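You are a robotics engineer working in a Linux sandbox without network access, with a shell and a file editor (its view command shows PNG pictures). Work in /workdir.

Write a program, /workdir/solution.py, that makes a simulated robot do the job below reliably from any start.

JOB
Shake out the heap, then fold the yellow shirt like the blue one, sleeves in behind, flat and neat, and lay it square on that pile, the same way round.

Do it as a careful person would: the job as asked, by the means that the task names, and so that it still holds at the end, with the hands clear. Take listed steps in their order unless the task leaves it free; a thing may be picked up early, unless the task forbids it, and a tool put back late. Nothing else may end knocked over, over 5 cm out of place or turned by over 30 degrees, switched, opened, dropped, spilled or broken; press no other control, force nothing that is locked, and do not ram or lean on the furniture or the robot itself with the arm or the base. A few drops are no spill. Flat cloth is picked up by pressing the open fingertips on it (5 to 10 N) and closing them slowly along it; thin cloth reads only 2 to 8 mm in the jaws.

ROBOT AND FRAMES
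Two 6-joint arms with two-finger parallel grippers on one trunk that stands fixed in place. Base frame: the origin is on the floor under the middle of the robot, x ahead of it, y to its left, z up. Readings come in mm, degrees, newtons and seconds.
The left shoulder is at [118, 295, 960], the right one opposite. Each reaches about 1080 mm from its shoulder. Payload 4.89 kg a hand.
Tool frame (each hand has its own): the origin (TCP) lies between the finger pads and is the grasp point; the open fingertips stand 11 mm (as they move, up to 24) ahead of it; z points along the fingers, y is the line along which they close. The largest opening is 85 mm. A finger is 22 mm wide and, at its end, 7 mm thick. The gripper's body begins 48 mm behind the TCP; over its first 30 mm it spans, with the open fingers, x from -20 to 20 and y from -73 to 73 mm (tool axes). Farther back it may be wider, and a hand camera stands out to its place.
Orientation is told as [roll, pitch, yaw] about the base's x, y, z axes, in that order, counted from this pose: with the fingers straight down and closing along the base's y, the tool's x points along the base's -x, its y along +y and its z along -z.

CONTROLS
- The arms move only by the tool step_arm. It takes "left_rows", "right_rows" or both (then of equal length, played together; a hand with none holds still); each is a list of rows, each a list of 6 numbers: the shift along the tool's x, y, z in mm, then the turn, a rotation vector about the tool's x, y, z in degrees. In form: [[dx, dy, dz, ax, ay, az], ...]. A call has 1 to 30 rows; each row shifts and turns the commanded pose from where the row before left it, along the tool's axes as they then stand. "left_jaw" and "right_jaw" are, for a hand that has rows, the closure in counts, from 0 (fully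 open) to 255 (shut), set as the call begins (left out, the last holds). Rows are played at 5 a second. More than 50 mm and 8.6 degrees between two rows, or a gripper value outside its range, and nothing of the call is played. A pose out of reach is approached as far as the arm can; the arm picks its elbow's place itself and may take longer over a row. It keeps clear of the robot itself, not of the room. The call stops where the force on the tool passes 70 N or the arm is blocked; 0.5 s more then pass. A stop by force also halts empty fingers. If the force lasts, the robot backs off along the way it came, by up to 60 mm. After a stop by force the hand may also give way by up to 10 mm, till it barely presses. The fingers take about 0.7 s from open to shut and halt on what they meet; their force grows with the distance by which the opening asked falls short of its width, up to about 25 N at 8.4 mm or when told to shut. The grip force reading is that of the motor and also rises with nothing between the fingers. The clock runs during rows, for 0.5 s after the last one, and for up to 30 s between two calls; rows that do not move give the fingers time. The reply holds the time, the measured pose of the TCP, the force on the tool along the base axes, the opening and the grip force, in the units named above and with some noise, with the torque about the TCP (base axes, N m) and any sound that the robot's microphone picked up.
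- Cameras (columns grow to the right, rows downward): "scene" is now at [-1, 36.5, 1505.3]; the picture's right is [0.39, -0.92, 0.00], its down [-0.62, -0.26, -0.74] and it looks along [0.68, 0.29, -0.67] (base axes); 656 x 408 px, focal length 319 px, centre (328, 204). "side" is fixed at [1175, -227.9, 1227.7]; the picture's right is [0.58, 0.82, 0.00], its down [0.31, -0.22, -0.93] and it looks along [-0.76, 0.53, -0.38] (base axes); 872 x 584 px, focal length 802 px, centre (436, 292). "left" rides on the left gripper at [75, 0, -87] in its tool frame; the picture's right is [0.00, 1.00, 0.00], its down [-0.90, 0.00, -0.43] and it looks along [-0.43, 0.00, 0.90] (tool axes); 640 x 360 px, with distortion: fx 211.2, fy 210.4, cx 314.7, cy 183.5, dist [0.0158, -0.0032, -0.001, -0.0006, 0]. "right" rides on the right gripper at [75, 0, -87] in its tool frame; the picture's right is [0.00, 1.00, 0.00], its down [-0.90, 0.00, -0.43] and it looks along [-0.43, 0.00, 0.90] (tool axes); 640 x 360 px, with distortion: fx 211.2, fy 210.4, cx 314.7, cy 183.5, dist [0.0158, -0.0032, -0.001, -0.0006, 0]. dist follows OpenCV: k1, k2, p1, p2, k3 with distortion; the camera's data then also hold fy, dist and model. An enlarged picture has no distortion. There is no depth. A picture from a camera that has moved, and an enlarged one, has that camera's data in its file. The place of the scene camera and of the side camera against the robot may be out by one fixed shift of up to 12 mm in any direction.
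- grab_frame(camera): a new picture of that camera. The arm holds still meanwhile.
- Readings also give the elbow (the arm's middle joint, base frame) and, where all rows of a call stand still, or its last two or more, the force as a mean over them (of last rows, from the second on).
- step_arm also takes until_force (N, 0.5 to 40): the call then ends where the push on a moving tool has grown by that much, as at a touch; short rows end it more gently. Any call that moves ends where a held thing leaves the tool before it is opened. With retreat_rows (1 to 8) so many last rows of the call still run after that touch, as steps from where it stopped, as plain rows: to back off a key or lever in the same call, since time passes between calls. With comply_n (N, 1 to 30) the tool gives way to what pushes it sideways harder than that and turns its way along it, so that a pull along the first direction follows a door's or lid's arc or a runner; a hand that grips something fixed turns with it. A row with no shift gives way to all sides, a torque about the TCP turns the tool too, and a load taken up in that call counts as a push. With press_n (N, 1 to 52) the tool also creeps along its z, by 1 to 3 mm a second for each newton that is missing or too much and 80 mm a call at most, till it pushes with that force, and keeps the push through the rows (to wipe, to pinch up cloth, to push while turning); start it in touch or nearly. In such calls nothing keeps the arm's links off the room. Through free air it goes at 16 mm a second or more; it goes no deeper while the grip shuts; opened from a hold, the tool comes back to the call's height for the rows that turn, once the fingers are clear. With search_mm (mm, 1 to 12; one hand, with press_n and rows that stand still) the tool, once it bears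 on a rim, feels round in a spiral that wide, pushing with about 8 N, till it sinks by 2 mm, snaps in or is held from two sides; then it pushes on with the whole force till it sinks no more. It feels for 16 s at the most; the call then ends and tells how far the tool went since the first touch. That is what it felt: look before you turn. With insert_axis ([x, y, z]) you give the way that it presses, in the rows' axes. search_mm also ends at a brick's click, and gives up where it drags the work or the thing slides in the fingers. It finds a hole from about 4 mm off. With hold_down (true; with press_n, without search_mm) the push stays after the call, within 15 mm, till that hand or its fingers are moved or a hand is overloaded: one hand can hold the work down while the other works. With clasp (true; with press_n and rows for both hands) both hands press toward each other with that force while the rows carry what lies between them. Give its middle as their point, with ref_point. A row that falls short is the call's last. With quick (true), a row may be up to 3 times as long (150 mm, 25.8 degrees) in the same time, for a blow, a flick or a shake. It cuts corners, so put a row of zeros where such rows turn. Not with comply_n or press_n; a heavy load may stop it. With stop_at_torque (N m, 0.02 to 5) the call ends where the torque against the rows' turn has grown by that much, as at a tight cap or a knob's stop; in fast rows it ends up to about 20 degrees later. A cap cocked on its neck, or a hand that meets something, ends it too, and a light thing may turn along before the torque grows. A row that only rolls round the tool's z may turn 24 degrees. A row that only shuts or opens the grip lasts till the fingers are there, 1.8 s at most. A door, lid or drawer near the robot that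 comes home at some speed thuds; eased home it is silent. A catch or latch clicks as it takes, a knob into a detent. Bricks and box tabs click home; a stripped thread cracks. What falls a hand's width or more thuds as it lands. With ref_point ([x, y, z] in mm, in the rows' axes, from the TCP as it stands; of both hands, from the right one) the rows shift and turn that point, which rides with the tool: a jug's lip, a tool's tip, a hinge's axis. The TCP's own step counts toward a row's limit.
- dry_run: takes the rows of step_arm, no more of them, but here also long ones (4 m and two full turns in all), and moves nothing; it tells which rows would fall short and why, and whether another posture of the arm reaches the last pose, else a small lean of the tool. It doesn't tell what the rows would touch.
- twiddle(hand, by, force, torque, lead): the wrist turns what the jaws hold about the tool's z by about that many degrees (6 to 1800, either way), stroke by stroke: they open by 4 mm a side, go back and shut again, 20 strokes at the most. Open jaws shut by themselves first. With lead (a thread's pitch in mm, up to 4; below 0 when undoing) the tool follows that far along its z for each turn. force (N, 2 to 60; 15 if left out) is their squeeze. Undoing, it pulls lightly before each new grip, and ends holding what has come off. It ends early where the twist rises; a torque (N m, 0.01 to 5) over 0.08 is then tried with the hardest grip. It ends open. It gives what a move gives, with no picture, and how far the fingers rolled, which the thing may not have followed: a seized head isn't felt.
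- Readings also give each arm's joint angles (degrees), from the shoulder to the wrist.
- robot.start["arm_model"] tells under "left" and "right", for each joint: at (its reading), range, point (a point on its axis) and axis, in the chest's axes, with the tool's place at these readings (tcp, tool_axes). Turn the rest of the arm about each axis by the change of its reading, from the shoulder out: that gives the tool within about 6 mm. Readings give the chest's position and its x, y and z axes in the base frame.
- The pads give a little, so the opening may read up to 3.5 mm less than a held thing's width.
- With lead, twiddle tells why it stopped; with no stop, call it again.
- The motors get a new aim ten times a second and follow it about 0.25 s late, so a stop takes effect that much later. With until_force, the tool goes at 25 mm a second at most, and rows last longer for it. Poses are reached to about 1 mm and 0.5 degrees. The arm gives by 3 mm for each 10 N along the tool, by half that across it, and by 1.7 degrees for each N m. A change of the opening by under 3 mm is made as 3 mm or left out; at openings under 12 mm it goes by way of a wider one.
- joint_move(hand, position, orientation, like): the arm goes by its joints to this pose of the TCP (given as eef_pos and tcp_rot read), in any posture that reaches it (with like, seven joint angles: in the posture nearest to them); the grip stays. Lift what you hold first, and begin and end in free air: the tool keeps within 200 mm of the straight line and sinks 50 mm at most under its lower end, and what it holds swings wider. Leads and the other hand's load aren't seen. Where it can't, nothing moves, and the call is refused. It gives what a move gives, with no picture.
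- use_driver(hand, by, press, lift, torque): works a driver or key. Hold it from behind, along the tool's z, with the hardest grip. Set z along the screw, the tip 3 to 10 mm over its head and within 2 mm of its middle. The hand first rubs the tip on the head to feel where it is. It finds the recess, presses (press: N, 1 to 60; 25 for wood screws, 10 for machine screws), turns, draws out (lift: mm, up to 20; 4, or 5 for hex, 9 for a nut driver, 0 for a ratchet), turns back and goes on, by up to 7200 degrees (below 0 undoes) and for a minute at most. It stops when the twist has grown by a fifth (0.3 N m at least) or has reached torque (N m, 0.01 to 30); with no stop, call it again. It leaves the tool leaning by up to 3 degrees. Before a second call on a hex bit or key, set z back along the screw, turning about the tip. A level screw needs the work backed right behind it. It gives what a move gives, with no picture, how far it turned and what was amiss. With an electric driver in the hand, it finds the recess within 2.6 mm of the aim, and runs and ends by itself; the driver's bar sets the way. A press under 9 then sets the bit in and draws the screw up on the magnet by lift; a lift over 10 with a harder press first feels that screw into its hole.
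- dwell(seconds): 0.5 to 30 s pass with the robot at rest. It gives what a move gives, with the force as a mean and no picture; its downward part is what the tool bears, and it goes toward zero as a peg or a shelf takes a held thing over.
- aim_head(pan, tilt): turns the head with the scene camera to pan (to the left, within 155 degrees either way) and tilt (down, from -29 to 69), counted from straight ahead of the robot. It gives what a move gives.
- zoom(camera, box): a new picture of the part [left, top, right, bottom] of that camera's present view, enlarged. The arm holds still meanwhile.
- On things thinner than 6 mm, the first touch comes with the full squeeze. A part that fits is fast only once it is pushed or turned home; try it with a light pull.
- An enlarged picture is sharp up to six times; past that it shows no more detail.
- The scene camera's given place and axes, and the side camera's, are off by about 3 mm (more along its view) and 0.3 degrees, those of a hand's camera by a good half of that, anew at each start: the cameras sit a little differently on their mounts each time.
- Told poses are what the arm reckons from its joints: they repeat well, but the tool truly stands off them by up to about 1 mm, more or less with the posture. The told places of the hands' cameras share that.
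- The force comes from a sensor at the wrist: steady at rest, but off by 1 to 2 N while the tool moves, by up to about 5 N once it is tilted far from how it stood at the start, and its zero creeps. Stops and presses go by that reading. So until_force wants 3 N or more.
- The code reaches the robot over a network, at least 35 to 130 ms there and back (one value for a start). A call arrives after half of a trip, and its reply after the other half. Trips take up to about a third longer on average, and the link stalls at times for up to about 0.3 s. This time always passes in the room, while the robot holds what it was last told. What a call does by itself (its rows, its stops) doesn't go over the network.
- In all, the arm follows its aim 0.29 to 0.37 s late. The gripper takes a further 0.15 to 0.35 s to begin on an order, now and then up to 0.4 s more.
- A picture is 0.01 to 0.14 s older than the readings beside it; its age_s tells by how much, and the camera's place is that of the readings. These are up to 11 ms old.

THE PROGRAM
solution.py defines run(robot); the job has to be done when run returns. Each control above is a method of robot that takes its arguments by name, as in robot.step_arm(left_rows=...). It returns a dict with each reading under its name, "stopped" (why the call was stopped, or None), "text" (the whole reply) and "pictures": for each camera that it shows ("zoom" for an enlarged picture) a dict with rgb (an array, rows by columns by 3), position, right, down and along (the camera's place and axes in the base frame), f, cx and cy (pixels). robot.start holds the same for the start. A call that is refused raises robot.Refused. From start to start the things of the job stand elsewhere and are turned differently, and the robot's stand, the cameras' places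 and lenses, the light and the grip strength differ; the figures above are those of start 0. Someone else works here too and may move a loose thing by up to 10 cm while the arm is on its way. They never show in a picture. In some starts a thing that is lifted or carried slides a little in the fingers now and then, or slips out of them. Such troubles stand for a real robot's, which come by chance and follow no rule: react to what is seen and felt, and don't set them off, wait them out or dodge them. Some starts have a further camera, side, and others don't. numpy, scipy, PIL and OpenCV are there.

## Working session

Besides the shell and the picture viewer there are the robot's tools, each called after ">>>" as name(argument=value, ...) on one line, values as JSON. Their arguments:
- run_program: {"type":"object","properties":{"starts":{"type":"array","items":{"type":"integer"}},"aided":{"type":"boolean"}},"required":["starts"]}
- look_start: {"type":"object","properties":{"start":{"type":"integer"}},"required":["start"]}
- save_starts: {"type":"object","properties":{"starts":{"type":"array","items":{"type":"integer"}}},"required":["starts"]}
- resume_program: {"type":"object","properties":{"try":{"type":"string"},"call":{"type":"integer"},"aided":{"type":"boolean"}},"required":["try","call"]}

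Start 0 reads:
clock: 0.0
left_eef_pos: [570.7, 508.7, 1086.3]
left_tcp_rot: [0.1, 0.0, 0.1]
left_ft_force: [0.0, 0.0, 0.0]
left_torque: [0.0, 0.0, 0.0]
left_gripper_width: 85.3
left_grasp_force: 0.0
left_joint angles: [-24.8, 1.7, 0.0, 96.6, 98.3, 90.0, -24.7]
left_elbow: [74.0, 419.0, 1384.9]
right_eef_pos: [558.1, -46.5, 1014.7]
right_tcp_rot: [0.0, 0.0, 0.0]
right_ft_force: [0.0, 0.0, 0.0]
right_torque: [0.0, 0.0, 0.0]
right_gripper_width: 85.3
right_grasp_force: 0.1
right_joint angles: [24.4, 18.0, 0.0, 87.9, 105.9, 90.0, 24.4]
right_elbow: [177.0, -358.9, 1363.9]
chest position: [-0.2, 0.0, 960.2]
chest axes: [[1.0, 0.0, 0.0], [0.0, 1.0, 0.0], [0.0, 0.0, 1.0]]
head pan, tilt: [23.2, 42.1]
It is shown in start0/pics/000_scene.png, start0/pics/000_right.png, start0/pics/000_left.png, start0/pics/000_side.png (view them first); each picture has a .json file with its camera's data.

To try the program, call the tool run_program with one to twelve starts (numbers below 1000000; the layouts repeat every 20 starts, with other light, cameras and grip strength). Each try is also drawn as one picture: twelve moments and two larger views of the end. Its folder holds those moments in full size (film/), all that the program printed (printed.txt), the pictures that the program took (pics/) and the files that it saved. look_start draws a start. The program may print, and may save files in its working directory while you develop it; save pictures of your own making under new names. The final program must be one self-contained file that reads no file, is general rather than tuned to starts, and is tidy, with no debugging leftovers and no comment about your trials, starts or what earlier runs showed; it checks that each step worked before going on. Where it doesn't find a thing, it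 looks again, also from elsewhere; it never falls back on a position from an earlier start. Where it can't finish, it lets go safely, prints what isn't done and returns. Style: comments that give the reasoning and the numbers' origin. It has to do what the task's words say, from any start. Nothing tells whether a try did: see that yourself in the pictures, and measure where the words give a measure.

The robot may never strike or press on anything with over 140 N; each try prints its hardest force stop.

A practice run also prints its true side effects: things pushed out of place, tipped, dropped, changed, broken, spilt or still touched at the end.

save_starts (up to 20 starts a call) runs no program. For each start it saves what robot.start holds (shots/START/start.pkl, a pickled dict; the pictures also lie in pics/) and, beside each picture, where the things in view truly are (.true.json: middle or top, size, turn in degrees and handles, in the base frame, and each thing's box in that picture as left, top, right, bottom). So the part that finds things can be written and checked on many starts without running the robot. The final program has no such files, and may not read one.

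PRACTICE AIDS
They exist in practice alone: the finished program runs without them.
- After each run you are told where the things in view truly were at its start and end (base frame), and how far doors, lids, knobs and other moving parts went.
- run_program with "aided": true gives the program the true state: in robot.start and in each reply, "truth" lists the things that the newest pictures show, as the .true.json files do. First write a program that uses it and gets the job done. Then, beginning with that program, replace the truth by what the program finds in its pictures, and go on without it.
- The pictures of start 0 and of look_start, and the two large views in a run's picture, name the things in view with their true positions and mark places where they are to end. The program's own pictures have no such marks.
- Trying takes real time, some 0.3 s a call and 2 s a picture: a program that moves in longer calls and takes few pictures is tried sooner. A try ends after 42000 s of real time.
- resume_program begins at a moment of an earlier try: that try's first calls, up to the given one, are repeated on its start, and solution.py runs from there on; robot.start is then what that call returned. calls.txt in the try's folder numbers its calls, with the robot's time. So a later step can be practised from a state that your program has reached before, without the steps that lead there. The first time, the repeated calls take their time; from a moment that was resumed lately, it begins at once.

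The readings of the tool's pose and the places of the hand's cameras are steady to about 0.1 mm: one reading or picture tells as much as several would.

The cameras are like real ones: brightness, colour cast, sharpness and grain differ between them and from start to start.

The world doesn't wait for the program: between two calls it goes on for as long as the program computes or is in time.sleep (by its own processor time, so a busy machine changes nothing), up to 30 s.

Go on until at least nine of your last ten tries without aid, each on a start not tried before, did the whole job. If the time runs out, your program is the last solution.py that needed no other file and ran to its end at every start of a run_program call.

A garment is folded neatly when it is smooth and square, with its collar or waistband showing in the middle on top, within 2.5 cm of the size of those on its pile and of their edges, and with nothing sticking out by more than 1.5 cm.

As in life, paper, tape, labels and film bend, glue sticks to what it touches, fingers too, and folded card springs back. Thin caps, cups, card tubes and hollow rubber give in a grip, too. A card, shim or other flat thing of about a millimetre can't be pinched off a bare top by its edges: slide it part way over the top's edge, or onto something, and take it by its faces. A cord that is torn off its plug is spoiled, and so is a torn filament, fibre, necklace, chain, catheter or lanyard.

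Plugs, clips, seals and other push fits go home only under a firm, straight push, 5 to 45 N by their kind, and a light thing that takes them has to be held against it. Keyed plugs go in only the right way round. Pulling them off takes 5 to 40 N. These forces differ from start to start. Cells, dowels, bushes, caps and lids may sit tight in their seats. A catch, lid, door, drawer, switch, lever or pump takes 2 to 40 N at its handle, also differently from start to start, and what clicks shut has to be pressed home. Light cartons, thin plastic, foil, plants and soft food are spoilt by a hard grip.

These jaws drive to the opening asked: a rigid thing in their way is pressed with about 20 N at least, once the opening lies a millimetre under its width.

```bash
cd /workdir && ls -laR . | head -50 && cat start0/pics/*.json && nproc && free -g && python3 -c "import cv2, scipy, numpy; print(cv2.__version__, scipy.__version__, numpy.__version__)"; pip list 2>/dev/null
```

```text
.:
total 16
drwxr-xr-x  4 agent agent 4096 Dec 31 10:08 .
drwxr-xr-x 22 root  root  4096 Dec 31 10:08 ..
drwxr-xr-x  2 agent agent 4096 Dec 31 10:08 pics
drwxr-xr-x  3 agent agent 4096 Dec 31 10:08 start0

./pics:
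total 8
drwxr-xr-x 2 agent agent 4096 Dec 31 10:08 .
drwxr-xr-x 4 agent agent 4096 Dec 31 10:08 ..

./start0:
total 12
drwxr-xr-x 3 agent agent 4096 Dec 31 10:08 .
drwxr-xr-x 4 agent agent 4096 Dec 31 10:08 ..
drwxr-xr-x 2 agent agent 4096 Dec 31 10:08 pics

./start0/pics:
total 1700
drwxr-xr-x 2 agent agent   4096 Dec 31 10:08 .
drwxr-xr-x 3 agent agent   4096 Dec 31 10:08 ..
-rw-r--r-- 1 agent agent    270 Jan  1  1970 000_left.json
-rw-r--r-- 1 agent agent 282380 Jan  1  1970 000_left.png
-rw-r--r-- 1 agent agent    271 Jan  1  1970 000_right.json
-rw-r--r-- 1 agent agent 299658 Jan  1  1970 000_right.png
-rw-r--r-- 1 agent agent    194 Jan  1  1970 000_scene.json
-rw-r--r-- 1 agent agent 391672 Jan  1  1970 000_scene.png
-rw-r--r-- 1 agent agent    196 Jan  1  1970 000_side.json
-rw-r--r-- 1 agent agent 737178 Jan  1  1970 000_side.png
{"position": [493.7, 509.1, 1173.3], "right": [-0.0014, 1.0, 0.0014], "down": [0.903, 0.0006, 0.4296], "along": [0.4296, 0.0019, -0.903], "f": 211.2, "cx": 314.7, "cy": 183.5, "fy": 210.4, "dist": [0.0158, -0.0032, -0.001, -0.0006, 0], "model": "radial", "age_s": 0.033}{"position": [483.6, -46.2, 1102.2], "right": [0.0008, 1.0, 0.0006], "down": [0.9031, -0.001, 0.4294], "along": [0.4294, 0.0001, -0.9031], "f": 211.2, "cx": 314.7, "cy": 183.5, "fy": 210.4, "dist": [0.0158, -0.0032, -0.001, -0.0006, 0], "model": "radial", "age_s": 0.035}{"position": [-1.0, 36.5, 1505.3], "right": [0.3944, -0.9189, 0.0], "down": [-0.6156, -0.2642, -0.7424], "along": [0.6822, 0.2928, -0.6699], "f": 319.4, "cx": 328.0, "cy": 204.0, "age_s": 0.023}{"position": [1175.0, -227.9, 1227.7], "right": [0.577, 0.8168, 0.0], "down": [0.3075, -0.2172, -0.9264], "along": [-0.7567, 0.5345, -0.3765], "f": 802.3, "cx": 436.0, "cy": 292.0, "age_s": 0.069}2
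               total        used        free      shared  buff/cache   available
Mem:               3           0           3           0           0           3
Swap:              0           0           0
4.12.0 1.16.1 2.3.5
```

View /workdir/start0/pics/000_scene.png

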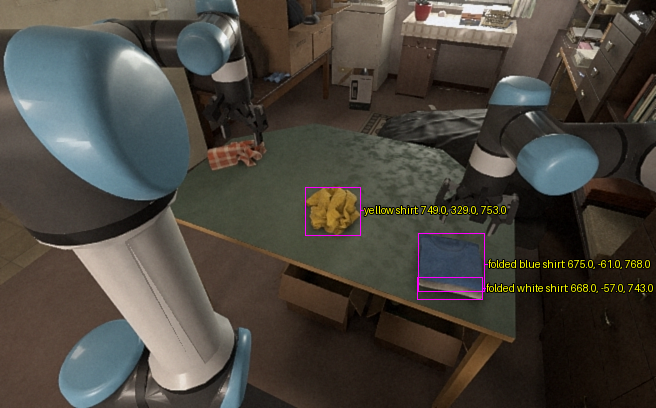

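View /workdir/start0/pics/000_side.png

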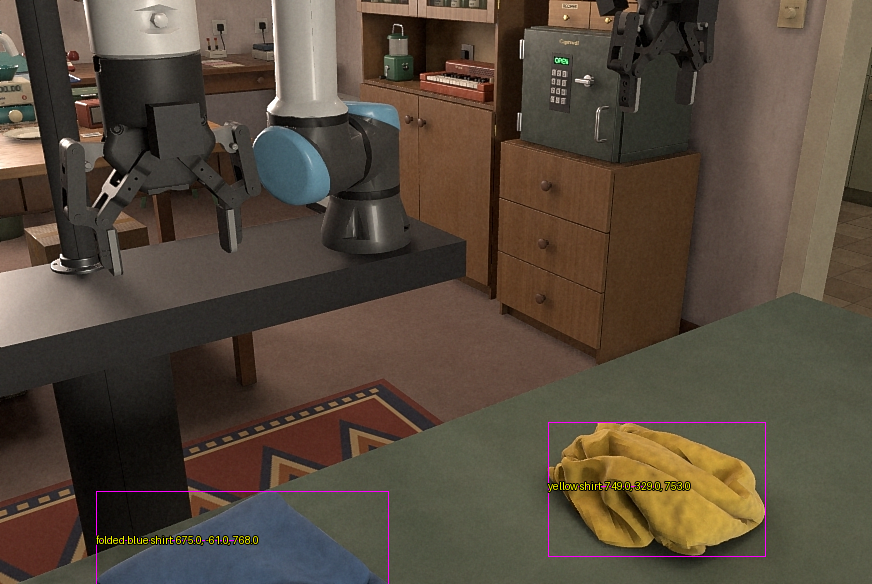

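View /workdir/start0/pics/000_left.png

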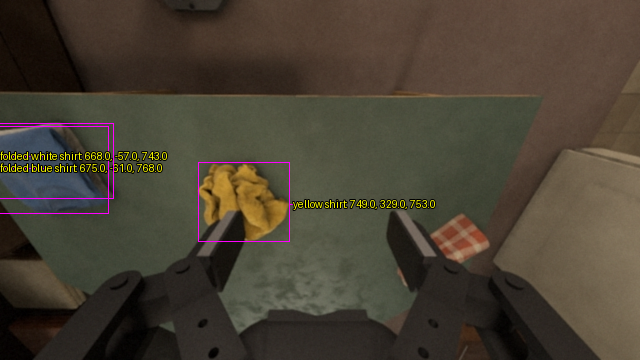

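View /workdir/start0/pics/000_right.png

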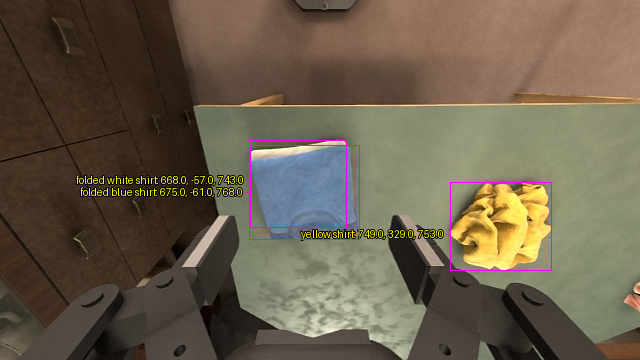

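>>> save_starts(starts=[0,1,2,3,4,5,6,7,8,9,10,11,12,13,14,15,16,17,18,19])

```text
shots/0: start.pkl, pics/000_scene.true.json, pics/000_right.true.json, pics/000_left.true.json, pics/000_side.true.json
shots/1: start.pkl, pics/000_scene.true.json, pics/000_right.true.json, pics/000_left.true.json, pics/000_side.true.json
shots/2: start.pkl, pics/000_scene.true.json, pics/000_right.true.json, pics/000_left.true.json, pics/000_side.true.json
shots/3: start.pkl, pics/000_scene.true.json, pics/000_right.true.json, pics/000_left.true.json, pics/000_side.true.json
shots/4: start.pkl, pics/000_scene.true.json, pics/000_right.true.json, pics/000_left.true.json, pics/000_side.true.json
shots/5: start.pkl, pics/000_scene.true.json, pics/000_right.true.json, pics/000_left.true.json, pics/000_side.true.json
shots/6: start.pkl, pics/000_scene.true.json, pics/000_right.true.json, pics/000_left.true.json, pics/000_side.true.json
shots/7: start.pkl, pics/000_scene.true.json, pics/000_right.true.json, pics/000_left.true.json, pics/000_side.true.json
shots/8: start.pkl, pics/000_scene.true.json, pics/000_right.true.json, pics/000_left.true.json, pics/000_side.true.json
shots/9: start.pkl, pics/000_scene.true.json, pics/000_right.true.json, pics/000_left.true.json, pics/000_side.true.json
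shots/10: start.pkl, pics/000_scene.true.json, pics/000_right.true.json, pics/000_left.true.json, pics/000_side.true.json
shots/11: start.pkl, pics/000_scene.true.json, pics/000_right.true.json, pics/000_left.true.json, pics/000_side.true.json
shots/12: start.pkl, pics/000_scene.true.json, pics/000_right.true.json, pics/000_left.true.json, pics/000_side.true.json
shots/13: start.pkl, pics/000_scene.true.json, pics/000_right.true.json, pics/000_left.true.json, pics/000_side.true.json
shots/14: start.pkl, pics/000_scene.true.json, pics/000_right.true.json, pics/000_left.true.json, pics/000_side.true.json
shots/15: start.pkl, pics/000_scene.true.json, pics/000_right.true.json, pics/000_left.true.json, pics/000_side.true.json
shots/16: start.pkl, pics/000_scene.true.json, pics/000_right.true.json, pics/000_left.true.json, pics/000_side.true.json
shots/17: start.pkl, pics/000_scene.true.json, pics/000_right.true.json, pics/000_left.true.json, pics/000_side.true.json
shots/18: start.pkl, pics/000_scene.true.json, pics/000_right.true.json, pics/000_left.true.json, pics/000_side.true.json
shots/19: start.pkl, pics/000_scene.true.json, pics/000_right.true.json, pics/000_left.true.json, pics/000_side.true.json
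```

```bash
cd /workdir && ls shots/0/pics; cat shots/0/pics/000_scene.true.json; echo; python3 -c "
import pickle, json
s=pickle.load(open('shots/0/start.pkl','rb'))
for k,v in s.items():
    if k=='pictures':
        for c,p in v.items(): print(c,{a:(b if a!='rgb' else b.shape) for a,b in p.items()})
    else: print(k,':',v)
for i in range(20):
    s=pickle.load(open(f'shots/{i}/start.pkl','rb'))
    print(i, s['left_eef_pos'], s['right_eef_pos'], s['chest position'], s['head pan, tilt'], {c:(p['rgb'].shape,p['f']) for c,p in s['pictures'].items()}, s['pictures']['scene']['position'], s['pictures'].get('side',{}).get('position'))
    seen={}
    for c in s['pictures']:
        t=json.load(open(f'shots/{i}/pics/000_{c}.true.json'))
        for o in (t if isinstance(t,list) else t['things']):
            seen[o['name']]={k:v for k,v in o.items() if k not in('name','box')}
    for k,v in seen.items(): print('    ',k,v)
"
```

```text
000_left.json
000_left.png
000_left.true.json
000_right.json
000_right.png
000_right.true.json
000_scene.json
000_scene.png
000_scene.true.json
000_side.json
000_side.png
000_side.true.json
{"time_s": 0.0, "things": [{"name": "yellow shirt", "centre": [749.0, 329.0, 753.0], "corners": [[845.0, 306.0, 754.0], [760.0, 447.0, 736.0], [655.0, 361.0, 754.0], [770.0, 244.0, 737.0]], "top_z": 800.0, "own_corners": [[662.0, 290.0, 732.0], [659.0, 359.0, 733.0], [748.0, 403.0, 743.0], [812.0, 296.0, 735.0]], "lies_open": 0.2, "neck": [771.0, 384.0, 732.0], "box": [305, 187, 360, 235]}, {"name": "folded blue shirt", "centre": [675.0, -61.0, 768.0], "size": [184.0, 183.0, 26.0], "yaw": -80.0, "tilt": 0, "foot_top_z": [756.0, 781.0], "box": [418, 233, 484, 291]}, {"name": "folded white shirt", "centre": [668.0, -57.0, 743.0], "size": [184.0, 183.0, 26.0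], "yaw": -82.0, "tilt": 0, "foot_top_z": [729.0, 757.0], "box": [417, 277, 482, 299]}]}
stopped : None
text : clock: 0.0
left_eef_pos: [570.7, 508.7, 1086.3]
left_tcp_rot: [0.1, 0.0, 0.1]
left_ft_force: [0.0, 0.0, 0.0]
left_torque: [0.0, 0.0, 0.0]
left_gripper_width: 85.3
left_grasp_force: 0.0
left_joint angles: [-24.8, 1.7, 0.0, 96.6, 98.3, 90.0, -24.7]
left_elbow: [74.0, 419.0, 1384.9]
right_eef_pos: [558.1, -46.5, 1014.7]
right_tcp_rot: [0.0, 0.0, 0.0]
right_ft_force: [0.0, 0.0, 0.0]
right_torque: [0.0, 0.0, 0.0]
right_gripper_width: 85.3
right_grasp_force: 0.1
right_joint angles: [24.4, 18.0, 0.0, 87.9, 105.9, 90.0, 24.4]
right_elbow: [177.0, -358.9, 1363.9]
chest position: [-0.2, 0.0, 960.2]
chest axes: [[1.0, 0.0, 0.0], [0.0, 1.0, 0.0], [0.0, 0.0, 1.0]]
head pan, tilt: [23.2, 42.1]
clock : 0.0
left_eef_pos : [570.7, 508.7, 1086.3]
left_tcp_rot : [0.1, 0.0, 0.1]
left_ft_force : [0.0, 0.0, 0.0]
left_torque : [0.0, 0.0, 0.0]
left_gripper_width : 85.3
left_grasp_force : 0.0
left_joint angles : [-24.8, 1.7, 0.0, 96.6, 98.3, 90.0, -24.7]
left_elbow : [74.0, 419.0, 1384.9]
right_eef_pos : [558.1, -46.5, 1014.7]
right_tcp_rot : [0.0, 0.0, 0.0]
right_ft_force : [0.0, 0.0, 0.0]
right_torque : [0.0, 0.0, 0.0]
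right_gripper_width : 85.3
right_grasp_force : 0.1
right_joint angles : [24.4, 18.0, 0.0, 87.9, 105.9, 90.0, 24.4]
right_elbow : [177.0, -358.9, 1363.9]
chest position : [-0.2, 0.0, 960.2]
chest axes : [[1.0, 0.0, 0.0], [0.0, 1.0, 0.0], [0.0, 0.0, 1.0]]
head pan, tilt : [23.2, 42.1]
scene {'position': array([-1.0000e+00,  3.6500e+01,  1.5053e+03]), 'right': array([ 0.3944, -0.9189,  0.    ]), 'down': array([-0.6156, -0.2642, -0.7424]), 'along': array([ 0.6822,  0.2928, -0.6699]), 'f': 319.4, 'cx': 328.0, 'cy': 204.0, 'age_s': 0.023, 'rgb': (408, 656, 3)}
right {'position': array([ 483.6,  -46.2, 1102.2]), 'right': array([8.e-04, 1.e+00, 6.e-04]), 'down': array([ 0.9031, -0.001 ,  0.4294]), 'along': array([ 4.294e-01,  1.000e-04, -9.031e-01]), 'f': 211.2, 'cx': 314.7, 'cy': 183.5, 'fy': 210.4, 'dist': array([ 0.0158, -0.0032, -0.001 , -0.0006,  0.    ]), 'model': 'radial', 'age_s': 0.035, 'rgb': (360, 640, 3)}
left {'position': array([ 493.7,  509.1, 1173.3]), 'right': array([-0.0014,  1.    ,  0.0014]), 'down': array([9.030e-01, 6.000e-04, 4.296e-01]), 'along': array([ 0.4296,  0.0019, -0.903 ]), 'f': 211.2, 'cx': 314.7, 'cy': 183.5, 'fy': 210.4, 'dist': array([ 0.0158, -0.0032, -0.001 , -0.0006,  0.    ]), 'model': 'radial', 'age_s': 0.033, 'rgb': (360, 640, 3)}
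side {'position': array([1175. , -227.9, 1227.7]), 'right': array([0.577 , 0.8168, 0.    ]), 'down': array([ 0.3075, -0.2172, -0.9264]), 'along': array([-0.7567,  0.5345, -0.3765]), 'f': 802.3, 'cx': 436.0, 'cy': 292.0, 'age_s': 0.069, 'rgb': (584, 872, 3)}
arm_model : {'left': {'at': [-24.82, 1.7, 0.0, 96.57, 98.3, 90.04, -24.72], 'range': [[-170.0, 170.0], [-95.0, 112.0], [0.0, 0.0], [2.0, 164.0], [-66.0, 273.0], [-170.0, 170.0], [-175.0, 175.0]], 'point': [[60.0, 420.0, 0.0], [117.9, 294.7, 0.0], [117.9, 294.7, 0.0], [74.4, 418.9, 424.8], [426.5, 581.8, 368.5], [479.8, 466.5, 368.5], [570.6, 508.6, 268.5]], 'axis': [[0.0, 0.0, -1.0], [-0.4198, 0.9076, 0.0], [0.0, 0.0, 0.0], [-0.4198, 0.9076, 0.0], [0.4198, -0.9076, 0.0], [0.9076, 0.4198, 0.0005], [-0.0002, -0.0009, 1.0]], 'slides': [False, False, False, False, False, False, False], 'tcp': [570.6, 508.7, 126.5], 'tool_axes': [[-1.0, -0.0017, -0.0002], [-0.0017, 1.0, 0.0009], [0.0002, 0.0009, -1.0]]}, 'right': {'at': [24.42, 17.98, 0.0, 87.95, 105.9, 89.98, 24.45], 'range': [[-170.0, 170.0], [-95.0, 112.0], [0.0, 0.0], [2.0, 164.0], [-66.0, 273.0], [-170.0, 170.0], [-175.0, 175.0]], 'point': [[60.0, -420.0, 0.0], [2.9, -294.3, 0.0], [2.9, -294.3, 0.0], [176.6, -359.4, 404.2], [519.8, -203.5, 296.6], [467.3, -87.9, 296.6], [558.3, -46.5, 196.6]], 'axis': [[0.0, 0.0, 1.0], [-0.4134, 0.9105, 0.0], [0.0, 0.0, 0.0], [-0.4134, 0.9105, 0.0], [0.4134, -0.9105, 0.0], [-0.9105, -0.4134, 0.0005], [-0.0006, 0.0001, -1.0]], 'slides': [False, False, False, False, False, False, False], 'tcp': [558.2, -46.5, 54.6], 'tool_axes': [[-1.0, 0.0004, 0.0006], [0.0004, 1.0, 0.0001], [-0.0006, 0.0001, -1.0]]}}
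0 [570.7, 508.7, 1086.3] [558.1, -46.5, 1014.7] [-0.2, 0.0, 960.2] [23.2, 42.1] {'scene': ((408, 656, 3), 319.4), 'right': ((360, 640, 3), 211.2), 'left': ((360, 640, 3), 211.2), 'side': ((584, 872, 3), 802.3)} [-1.0000e+00  3.6500e+01  1.5053e+03] [1175.  -227.9 1227.7]
     yellow shirt {'centre': [749.0, 329.0, 753.0], 'corners': [[845.0, 306.0, 754.0], [760.0, 447.0, 736.0], [655.0, 361.0, 754.0], [770.0, 244.0, 737.0]], 'top_z': 800.0, 'own_corners': [[662.0, 290.0, 732.0], [659.0, 359.0, 733.0], [748.0, 403.0, 743.0], [812.0, 296.0, 735.0]], 'lies_open': 0.2, 'neck': [771.0, 384.0, 732.0]}
     folded blue shirt {'centre': [675.0, -61.0, 768.0], 'size': [184.0, 183.0, 26.0], 'yaw': -80.0, 'tilt': 0, 'foot_top_z': [756.0, 781.0]}
     folded white shirt {'centre': [668.0, -57.0, 743.0], 'size': [184.0, 183.0, 26.0], 'yaw': -82.0, 'tilt': 0, 'foot_top_z': [729.0, 757.0]}
1 [408.1, 513.0, 1036.6] [560.5, -9.0, 1038.2] [-0.1, -0.0, 960.1] [23.2, 43.6] {'scene': ((408, 656, 3), 279.4), 'right': ((360, 640, 3), 211.2), 'left': ((360, 640, 3), 211.2), 'side': ((584, 872, 3), 802.3)} [  -2.3   36.  1502.9] [1284.3  159.  1094.5]
     yellow shirt {'centre': [694.0, 342.0, 754.0], 'corners': [[791.0, 401.0, 732.0], [616.0, 441.0, 732.0], [620.0, 295.0, 733.0], [739.0, 273.0, 743.0]], 'top_z': 818.0, 'own_corners': [[681.0, 246.0, 735.0], [606.0, 428.0, 733.0], [670.0, 385.0, 738.0], [749.0, 348.0, 733.0]], 'lies_open': 0.2, 'neck': [628.0, 318.0, 731.0]}
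     folded blue shirt {'centre': [657.0, -83.0, 768.0], 'size': [184.0, 183.0, 26.0], 'yaw': -97.0, 'tilt': 0, 'foot_top_z': [756.0, 781.0]}
     folded white shirt {'centre': [652.0, -87.0, 743.0], 'size': [184.0, 183.0, 26.0], 'yaw': -100.0, 'tilt': 0, 'foot_top_z': [729.0, 757.0]}
2 [431.3, 482.0, 1035.6] [560.6, 9.9, 1059.5] [0.1, 0.1, 960.1] [29.9, 46.0] {'scene': ((408, 656, 3), 280.8), 'right': ((360, 640, 3), 211.2), 'left': ((360, 640, 3), 211.2), 'side': ((584, 872, 3), 802.3)} [  -8.9   44.3 1499.1] [1014.5  764.7 1175. ]
     yellow shirt {'centre': [694.0, 342.0, 754.0], 'corners': [[791.0, 401.0, 732.0], [617.0, 441.0, 732.0], [620.0, 295.0, 733.0], [739.0, 273.0, 743.0]], 'top_z': 818.0, 'own_corners': [[681.0, 246.0, 735.0], [606.0, 428.0, 733.0], [670.0, 385.0, 738.0], [749.0, 348.0, 733.0]], 'lies_open': 0.2, 'neck': [628.0, 318.0, 731.0]}
     folded blue shirt {'centre': [760.0, -40.0, 768.0], 'size': [184.0, 183.0, 26.0], 'yaw': -74.0, 'tilt': 0, 'foot_top_z': [756.0, 781.0]}
     folded white shirt {'centre': [754.0, -33.0, 743.0], 'size': [184.0, 183.0, 26.0], 'yaw': -77.0, 'tilt': 0, 'foot_top_z': [729.0, 757.0]}
3 [531.2, 491.8, 1004.2] [560.6, 0.9, 1058.7] [-0.1, 0.0, 960.2] [37.9, 51.2] {'scene': ((408, 656, 3), 248.9), 'right': ((360, 640, 3), 211.2), 'left': ((360, 640, 3), 211.2), 'side': ((584, 872, 3), 802.3)} [ -20.2   51.3 1491.1] [1220.6 -145.8 1113.9]
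     yellow shirt {'centre': [756.0, 347.0, 754.0], 'corners': [[830.0, 395.0, 733.0], [711.0, 417.0, 743.0], [659.0, 289.0, 732.0], [834.0, 249.0, 732.0]], 'top_z': 818.0, 'own_corners': [[769.0, 444.0, 735.0], [844.0, 262.0, 733.0], [781.0, 305.0, 738.0], [701.0, 342.0, 733.0]], 'lies_open': 0.2, 'neck': [822.0, 371.0, 731.0]}
     folded blue shirt {'centre': [700.0, -51.0, 768.0], 'size': [184.0, 183.0, 26.0], 'yaw': -69.0, 'tilt': 0, 'foot_top_z': [756.0, 781.0]}
     folded white shirt {'centre': [694.0, -46.0, 743.0], 'size': [184.0, 183.0, 26.0], 'yaw': -72.0, 'tilt': 0, 'foot_top_z': [729.0, 757.0]}
4 [452.1, 460.7, 999.0] [559.7, -19.0, 1084.0] [-0.2, -0.1, 960.0] [16.4, 43.3] {'scene': ((408, 656, 3), 274.9), 'right': ((360, 640, 3), 211.2), 'left': ((360, 640, 3), 211.2), 'side': ((584, 872, 3), 802.3)} [   1.7   25.7 1503.2] [1071.3 -291.3 1150.8]
     yellow shirt {'centre': [756.0, 297.0, 754.0], 'corners': [[830.0, 345.0, 733.0], [711.0, 367.0, 743.0], [659.0, 239.0, 732.0], [834.0, 199.0, 732.0]], 'top_z': 818.0, 'own_corners': [[769.0, 394.0, 735.0], [844.0, 212.0, 733.0], [781.0, 255.0, 738.0], [701.0, 292.0, 733.0]], 'lies_open': 0.2, 'neck': [822.0, 321.0, 731.0]}
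     folded blue shirt {'centre': [710.0, -138.0, 768.0], 'size': [184.0, 183.0, 26.0], 'yaw': -83.0, 'tilt': 0, 'foot_top_z': [756.0, 781.0]}
     folded white shirt {'centre': [703.0, -138.0, 743.0], 'size': [184.0, 183.0, 26.0], 'yaw': -86.0, 'tilt': 0, 'foot_top_z': [729.0, 757.0]}
5 [507.4, 605.1, 1032.7] [558.6, 43.1, 1053.3] [-0.1, -0.0, 960.1] [41.1, 59.4] {'scene': ((408, 656, 3), 267.4), 'right': ((360, 640, 3), 211.2), 'left': ((360, 640, 3), 211.2), 'side': ((584, 872, 3), 802.3)} [ -30.6   48.3 1480. ] [ -53.8  760.4 1070. ]
     yellow shirt {'centre': [644.0, 292.0, 754.0], 'corners': [[741.0, 351.0, 732.0], [567.0, 391.0, 732.0], [570.0, 245.0, 733.0], [689.0, 223.0, 743.0]], 'top_z': 818.0, 'own_corners': [[631.0, 196.0, 735.0], [556.0, 378.0, 733.0], [620.0, 335.0, 738.0], [699.0, 298.0, 733.0]], 'lies_open': 0.2, 'neck': [578.0, 268.0, 731.0]}
     folded blue shirt {'centre': [692.0, -93.0, 768.0], 'size': [184.0, 183.0, 26.0], 'yaw': -76.0, 'tilt': 0, 'foot_top_z': [756.0, 781.0]}
     folded white shirt {'centre': [685.0, -86.0, 743.0], 'size': [184.0, 183.0, 26.0], 'yaw': -78.0, 'tilt': 0, 'foot_top_z': [729.0, 757.0]}
6 [472.0, 554.7, 1026.3] [560.0, 3.4, 1048.4] [0.0, -0.1, 960.2] [46.5, 49.3] {'scene': ((408, 656, 3), 271.1), 'right': ((360, 640, 3), 211.2), 'left': ((360, 640, 3), 211.2), 'side': ((584, 872, 3), 802.3)} [ -27.1   62.  1494. ] [1290.2  138.4 1156. ]
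     yellow shirt {'centre': [706.0, 347.0, 754.0], 'corners': [[780.0, 395.0, 733.0], [661.0, 417.0, 743.0], [609.0, 289.0, 732.0], [784.0, 249.0, 732.0]], 'top_z': 818.0, 'own_corners': [[719.0, 444.0, 735.0], [794.0, 262.0, 733.0], [731.0, 305.0, 738.0], [651.0, 342.0, 733.0]], 'lies_open': 0.2, 'neck': [772.0, 371.0, 731.0]}
     folded blue shirt {'centre': [758.0, -88.0, 768.0], 'size': [184.0, 183.0, 26.0], 'yaw': -101.0, 'tilt': 0, 'foot_top_z': [756.0, 781.0]}
     folded white shirt {'centre': [752.0, -91.0, 743.0], 'size': [184.0, 183.0, 26.0], 'yaw': -104.0, 'tilt': 0, 'foot_top_z': [729.0, 757.0]}
7 [468.5, 470.1, 1058.5] [557.8, -53.7, 1079.1] [-0.1, -0.1, 960.1] [22.5, 43.1] {'scene': ((408, 656, 3), 315.3), 'right': ((360, 640, 3), 211.2), 'left': ((360, 640, 3), 211.2), 'side': ((584, 872, 3), 802.3)} [-1.4000e+00  3.5100e+01  1.5036e+03] [1348.8  327.1 1075.4]
     yellow shirt {'centre': [756.0, 297.0, 754.0], 'corners': [[830.0, 345.0, 733.0], [711.0, 367.0, 743.0], [659.0, 239.0, 732.0], [834.0, 199.0, 732.0]], 'top_z': 818.0, 'own_corners': [[769.0, 394.0, 735.0], [844.0, 212.0, 733.0], [781.0, 255.0, 738.0], [701.0, 292.0, 733.0]], 'lies_open': 0.2, 'neck': [822.0, 321.0, 731.0]}
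     folded blue shirt {'centre': [708.0, -86.0, 768.0], 'size': [184.0, 183.0, 26.0], 'yaw': -70.0, 'tilt': 0, 'foot_top_z': [756.0, 781.0]}
     folded white shirt {'centre': [702.0, -81.0, 743.0], 'size': [184.0, 183.0, 26.0], 'yaw': -73.0, 'tilt': 0, 'foot_top_z': [729.0, 757.0]}
8 [482.3, 550.5, 1039.1] [559.6, -28.0, 1049.2] [0.0, 0.1, 960.1] [18.4, 47.6] {'scene': ((408, 656, 3), 286.7), 'right': ((360, 640, 3), 211.2), 'left': ((360, 640, 3), 211.2), 'side': ((584, 872, 3), 802.3)} [  -3.2   27.5 1496.5] [1256.2  100.6 1065.8]
     yellow shirt {'centre': [644.0, 292.0, 754.0], 'corners': [[741.0, 351.0, 732.0], [567.0, 391.0, 732.0], [570.0, 245.0, 733.0], [689.0, 223.0, 743.0]], 'top_z': 818.0, 'own_corners': [[631.0, 196.0, 735.0], [556.0, 378.0, 733.0], [620.0, 335.0, 738.0], [699.0, 298.0, 733.0]], 'lies_open': 0.2, 'neck': [578.0, 268.0, 731.0]}
     folded blue shirt {'centre': [584.0, -126.0, 768.0], 'size': [184.0, 183.0, 26.0], 'yaw': -81.0, 'tilt': 0, 'foot_top_z': [756.0, 781.0]}
     folded white shirt {'centre': [577.0, -123.0, 743.0], 'size': [184.0, 183.0, 26.0], 'yaw': -83.0, 'tilt': 0, 'foot_top_z': [729.0, 757.0]}
9 [541.1, 569.7, 1023.6] [383.7, 53.2, 1088.5] [0.1, 0.0, 960.1] [27.2, 44.0] {'scene': ((408, 656, 3), 257.6), 'right': ((360, 640, 3), 211.2), 'left': ((360, 640, 3), 211.2), 'side': ((584, 872, 3), 802.3)} [  -5.3   41.5 1502.2] [ 794.1 -413.2 1148.6]
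     yellow shirt {'centre': [751.0, 361.0, 753.0], 'corners': [[845.0, 329.0, 754.0], [730.0, 446.0, 737.0], [656.0, 384.0, 754.0], [740.0, 243.0, 736.0]], 'top_z': 800.0, 'own_corners': [[838.0, 400.0, 732.0], [841.0, 331.0, 733.0], [752.0, 287.0, 743.0], [688.0, 394.0, 735.0]], 'lies_open': 0.2, 'neck': [729.0, 306.0, 732.0]}
10 [441.1, 586.7, 1067.6] [560.5, -9.5, 1018.1] [0.2, 0.1, 959.9] [28.3, 45.6] {'scene': ((408, 656, 3), 301.9), 'right': ((360, 640, 3), 211.2), 'left': ((360, 640, 3), 211.2), 'side': ((584, 872, 3), 802.3)} [  -7.4   42.2 1499.5] [1110.8 -270.7 1080.4]
     yellow shirt {'centre': [706.0, 348.0, 754.0], 'corners': [[780.0, 395.0, 733.0], [661.0, 417.0, 743.0], [609.0, 289.0, 732.0], [784.0, 249.0, 732.0]], 'top_z': 818.0, 'own_corners': [[719.0, 444.0, 735.0], [794.0, 262.0, 733.0], [731.0, 305.0, 738.0], [651.0, 342.0, 733.0]], 'lies_open': 0.2, 'neck': [772.0, 372.0, 731.0]}
     folded blue shirt {'centre': [670.0, -32.0, 768.0], 'size': [184.0, 183.0, 26.0], 'yaw': -76.0, 'tilt': 0, 'foot_top_z': [756.0, 781.0]}
     folded white shirt {'centre': [664.0, -25.0, 743.0], 'size': [184.0, 183.0, 26.0], 'yaw': -78.0, 'tilt': 0, 'foot_top_z': [729.0, 757.0]}
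11 [550.7, 102.5, 1037.7] [541.8, -507.1, 1088.6] [-0.2, -0.2, 959.9] [-9.6, 42.3] {'scene': ((408, 656, 3), 307.8), 'right': ((360, 640, 3), 211.2), 'left': ((360, 640, 3), 211.2), 'side': ((584, 872, 3), 802.3)} [   4.9  -15.5 1504.9] [1192.6  350.1 1203.4]
     yellow shirt {'centre': [814.0, -187.0, 754.0], 'corners': [[908.0, -104.0, 732.0], [762.0, -117.0, 732.0], [747.0, -237.0, 743.0], [879.0, -281.0, 732.0]], 'top_z': 818.0, 'own_corners': [[716.0, -180.0, 735.0], [894.0, -94.0, 733.0], [855.0, -160.0, 739.0], [822.0, -241.0, 733.0]], 'lies_open': 0.2, 'neck': [786.0, -123.0, 731.0]}
     china cabinet left door {'centre': [675.0, -708.0, 1127.0], 'handles': [[495.0, -686.0, 1080.0]], 'moves': 'turns', 'axis': [0.0, 0.0, -1.0], 'pivot': [906.0, -700.0, 0.0], 'now': 0.0, 'shut_open': [0.0, 100.0]}
     china cabinet right door {'centre': [251.0, -708.0, 1127.0], 'handles': [[431.0, -686.0, 1080.0]], 'moves': 'turns', 'axis': [0.0, 0.0, 1.0], 'pivot': [20.0, -700.0, 0.0], 'now': 0.0, 'shut_open': [0.0, 100.0]}
     coffee cup {'centre': [681.0, -783.0, 825.0], 'size': [111.0, 72.0, 59.0], 'yaw': -177.0, 'tilt': 0, 'foot_top_z': [796.0, 855.0], 'handles': [[633.0, -786.0, 829.0]]}
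     folded blue shirt {'centre': [539.0, -173.0, 768.0], 'size': [184.0, 183.0, 26.0], 'yaw': -104.0, 'tilt': 0, 'foot_top_z': [756.0, 781.0]}
     folded white shirt {'centre': [531.0, -177.0, 743.0], 'size': [184.0, 183.0, 26.0], 'yaw': -107.0, 'tilt': 0, 'foot_top_z': [729.0, 757.0]}
12 [528.4, 499.0, 1043.0] [560.2, -14.6, 1067.9] [-0.2, -0.0, 960.1] [24.9, 46.4] {'scene': ((408, 656, 3), 283.0), 'right': ((360, 640, 3), 211.2), 'left': ((360, 640, 3), 211.2), 'side': ((584, 872, 3), 802.3)} [  -5.8   37.3 1498.3] [1210.8  159.9 1189.2]
     yellow shirt {'centre': [651.0, 311.0, 753.0], 'corners': [[745.0, 279.0, 754.0], [630.0, 396.0, 737.0], [556.0, 334.0, 754.0], [640.0, 193.0, 736.0]], 'top_z': 800.0, 'own_corners': [[738.0, 350.0, 732.0], [741.0, 281.0, 733.0], [652.0, 237.0, 743.0], [588.0, 344.0, 735.0]], 'lies_open': 0.2, 'neck': [629.0, 256.0, 732.0]}
     folded blue shirt {'centre': [661.0, -80.0, 768.0], 'size': [184.0, 183.0, 26.0], 'yaw': -70.0, 'tilt': 0, 'foot_top_z': [756.0, 781.0]}
     folded white shirt {'centre': [655.0, -75.0, 743.0], 'size': [184.0, 183.0, 26.0], 'yaw': -73.0, 'tilt': 0, 'foot_top_z': [729.0, 757.0]}
13 [484.7, 578.4, 1032.1] [560.2, 23.7, 1011.5] [0.1, 0.0, 959.9] [27.9, 45.4] {'scene': ((408, 656, 3), 328.4), 'right': ((360, 640, 3), 211.2), 'left': ((360, 640, 3), 211.2), 'side': ((584, 872, 3), 802.3)} [  -7.    41.8 1500. ] [ 936.6  959.  1055.3]
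     yellow shirt {'centre': [699.0, 329.0, 753.0], 'corners': [[795.0, 306.0, 754.0], [710.0, 447.0, 736.0], [605.0, 361.0, 754.0], [720.0, 244.0, 737.0]], 'top_z': 800.0, 'own_corners': [[612.0, 290.0, 732.0], [609.0, 359.0, 733.0], [698.0, 403.0, 743.0], [762.0, 296.0, 735.0]], 'lies_open': 0.2, 'neck': [721.0, 384.0, 732.0]}
     folded blue shirt {'centre': [754.0, -59.0, 768.0], 'size': [184.0, 183.0, 26.0], 'yaw': -94.0, 'tilt': 0, 'foot_top_z': [756.0, 781.0]}
     folded white shirt {'centre': [750.0, -64.0, 743.0], 'size': [184.0, 183.0, 26.0], 'yaw': -97.0, 'tilt': 0, 'foot_top_z': [729.0, 757.0]}
14 [409.3, 501.1, 1050.6] [471.4, 53.0, 1067.6] [-0.1, -0.1, 960.0] [23.1, 44.6] {'scene': ((408, 656, 3), 284.5), 'right': ((360, 640, 3), 211.2), 'left': ((360, 640, 3), 211.2), 'side': ((584, 872, 3), 802.3)} [  -3.    35.4 1501.2] [1255.7  267.  1132.1]
     yellow shirt {'centre': [694.0, 342.0, 754.0], 'corners': [[791.0, 401.0, 732.0], [617.0, 441.0, 732.0], [620.0, 295.0, 733.0], [739.0, 273.0, 743.0]], 'top_z': 818.0, 'own_corners': [[681.0, 246.0, 735.0], [606.0, 428.0, 733.0], [670.0, 385.0, 738.0], [749.0, 348.0, 733.0]], 'lies_open': 0.2, 'neck': [628.0, 318.0, 731.0]}
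     folded blue shirt {'centre': [675.0, -44.0, 768.0], 'size': [184.0, 183.0, 26.0], 'yaw': -63.0, 'tilt': 0, 'foot_top_z': [756.0, 781.0]}
     folded white shirt {'centre': [670.0, -42.0, 743.0], 'size': [184.0, 183.0, 26.0], 'yaw': -66.0, 'tilt': 0, 'foot_top_z': [729.0, 757.0]}
15 [449.3, 632.1, 1062.1] [559.9, -11.3, 1059.5] [0.0, 0.2, 959.9] [18.2, 45.4] {'scene': ((408, 656, 3), 261.6), 'right': ((360, 640, 3), 211.2), 'left': ((360, 640, 3), 211.2), 'side': ((584, 872, 3), 802.3)} [-1.1000e+00  2.8000e+01  1.4999e+03] [1214.7  776.8 1076. ]
     yellow shirt {'centre': [701.0, 361.0, 753.0], 'corners': [[795.0, 329.0, 754.0], [680.0, 446.0, 737.0], [606.0, 384.0, 754.0], [690.0, 243.0, 736.0]], 'top_z': 800.0, 'own_corners': [[788.0, 400.0, 732.0], [791.0, 331.0, 733.0], [702.0, 287.0, 743.0], [638.0, 394.0, 735.0]], 'lies_open': 0.2, 'neck': [679.0, 306.0, 732.0]}
     folded blue shirt {'centre': [737.0, -71.0, 768.0], 'size': [184.0, 183.0, 26.0], 'yaw': -96.0, 'tilt': 0, 'foot_top_z': [756.0, 781.0]}
     folded white shirt {'centre': [732.0, -75.0, 743.0], 'size': [184.0, 183.0, 26.0], 'yaw': -99.0, 'tilt': 0, 'foot_top_z': [729.0, 757.0]}
16 [420.5, 474.0, 1065.1] [469.3, 66.3, 993.3] [0.0, 0.1, 960.0] [22.3, 44.0] {'scene': ((408, 656, 3), 253.7), 'right': ((360, 640, 3), 211.2), 'left': ((360, 640, 3), 211.2), 'side': ((584, 872, 3), 802.3)} [  -2.1   34.5 1502.1] [1093.5 -177.5 1101.8]
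     yellow shirt {'centre': [701.0, 361.0, 753.0], 'corners': [[795.0, 329.0, 754.0], [680.0, 446.0, 737.0], [606.0, 384.0, 754.0], [690.0, 243.0, 736.0]], 'top_z': 800.0, 'own_corners': [[788.0, 400.0, 732.0], [791.0, 331.0, 733.0], [702.0, 287.0, 743.0], [638.0, 394.0, 735.0]], 'lies_open': 0.2, 'neck': [679.0, 306.0, 732.0]}
     folded blue shirt {'centre': [734.0, -69.0, 768.0], 'size': [184.0, 183.0, 26.0], 'yaw': -83.0, 'tilt': 0, 'foot_top_z': [756.0, 781.0]}
     folded white shirt {'centre': [727.0, -69.0, 743.0], 'size': [184.0, 183.0, 26.0], 'yaw': -85.0, 'tilt': 0, 'foot_top_z': [729.0, 757.0]}
17 [505.9, 550.2, 1011.8] [560.3, -1.9, 1068.0] [0.1, -0.0, 959.9] [15.5, 47.6] {'scene': ((408, 656, 3), 258.9), 'right': ((360, 640, 3), 211.2), 'left': ((360, 640, 3), 211.2), 'side': ((584, 872, 3), 802.3)} [  -1.9   23.3 1496.6] [1271.1  325.8 1037. ]
     yellow shirt {'centre': [651.0, 311.0, 753.0], 'corners': [[745.0, 279.0, 754.0], [630.0, 396.0, 737.0], [556.0, 334.0, 754.0], [640.0, 193.0, 736.0]], 'top_z': 800.0, 'own_corners': [[738.0, 350.0, 732.0], [741.0, 281.0, 733.0], [652.0, 237.0, 743.0], [588.0, 344.0, 735.0]], 'lies_open': 0.2, 'neck': [629.0, 256.0, 732.0]}
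     folded blue shirt {'centre': [619.0, -99.0, 768.0], 'size': [184.0, 183.0, 26.0], 'yaw': -97.0, 'tilt': 0, 'foot_top_z': [756.0, 781.0]}
     folded white shirt {'centre': [614.0, -103.0, 743.0], 'size': [184.0, 183.0, 26.0], 'yaw': -99.0, 'tilt': 0, 'foot_top_z': [729.0, 757.0]}
18 [388.9, 545.3, 1013.7] [560.6, 11.5, 1012.2] [-0.0, 0.1, 960.1] [22.6, 43.7] {'scene': ((408, 656, 3), 250.5), 'right': ((360, 640, 3), 211.2), 'left': ((360, 640, 3), 211.2), 'side': ((584, 872, 3), 802.3)} [  -2.    35.  1502.6] [1289.   371.4 1046.3]
     yellow shirt {'centre': [706.0, 348.0, 754.0], 'corners': [[780.0, 395.0, 733.0], [661.0, 417.0, 743.0], [609.0, 289.0, 732.0], [784.0, 249.0, 732.0]], 'top_z': 818.0, 'own_corners': [[719.0, 444.0, 735.0], [794.0, 262.0, 733.0], [731.0, 305.0, 738.0], [651.0, 342.0, 733.0]], 'lies_open': 0.2, 'neck': [772.0, 372.0, 731.0]}
     folded blue shirt {'centre': [760.0, -34.0, 768.0], 'size': [184.0, 183.0, 26.0], 'yaw': -122.0, 'tilt': 0, 'foot_top_z': [756.0, 781.0]}
     folded white shirt {'centre': [751.0, -37.0, 743.0], 'size': [184.0, 183.0, 26.0], 'yaw': -125.0, 'tilt': 0, 'foot_top_z': [729.0, 757.0]}
19 [406.3, 433.1, 1047.2] [470.9, 54.1, 1062.4] [0.0, -0.1, 960.1] [18.2, 44.7] {'scene': ((408, 656, 3), 255.7), 'right': ((360, 640, 3), 211.2), 'left': ((360, 640, 3), 211.2), 'side': ((584, 872, 3), 802.3)} [-5.000e-01  2.820e+01  1.501e+03] [1231.8  170.9 1101.4]
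     yellow shirt {'centre': [694.0, 342.0, 754.0], 'corners': [[791.0, 401.0, 732.0], [617.0, 441.0, 732.0], [620.0, 295.0, 733.0], [739.0, 273.0, 743.0]], 'top_z': 818.0, 'own_corners': [[681.0, 246.0, 735.0], [606.0, 428.0, 733.0], [670.0, 385.0, 738.0], [749.0, 348.0, 733.0]], 'lies_open': 0.2, 'neck': [628.0, 318.0, 731.0]}
     folded blue shirt {'centre': [686.0, -91.0, 768.0], 'size': [184.0, 183.0, 26.0], 'yaw': -92.0, 'tilt': 0, 'foot_top_z': [756.0, 781.0]}
     folded white shirt {'centre': [683.0, -95.0, 743.0], 'size': [184.0, 183.0, 26.0], 'yaw': -94.0, 'tilt': 0, 'foot_top_z': [729.0, 757.0]}
```

```bash
cd /workdir && mkdir -p v && python3 -c "
import cv2, numpy as np
for name,rng in (('a',range(0,9)),('b',range(9,18)),):
    ims=[cv2.resize(cv2.imread(f'shots/{i}/pics/000_scene.png'),(656,408)) for i in rng]
    for i,im in zip(rng,ims): cv2.putText(im,str(i),(5,30),0,1,(0,0,255),2)
    cv2.imwrite(f'v/{name}.jpg',np.vstack([np.hstack(ims[j:j+3]) for j in range(0,9,3)]))
"
```

```text
(no output)
```

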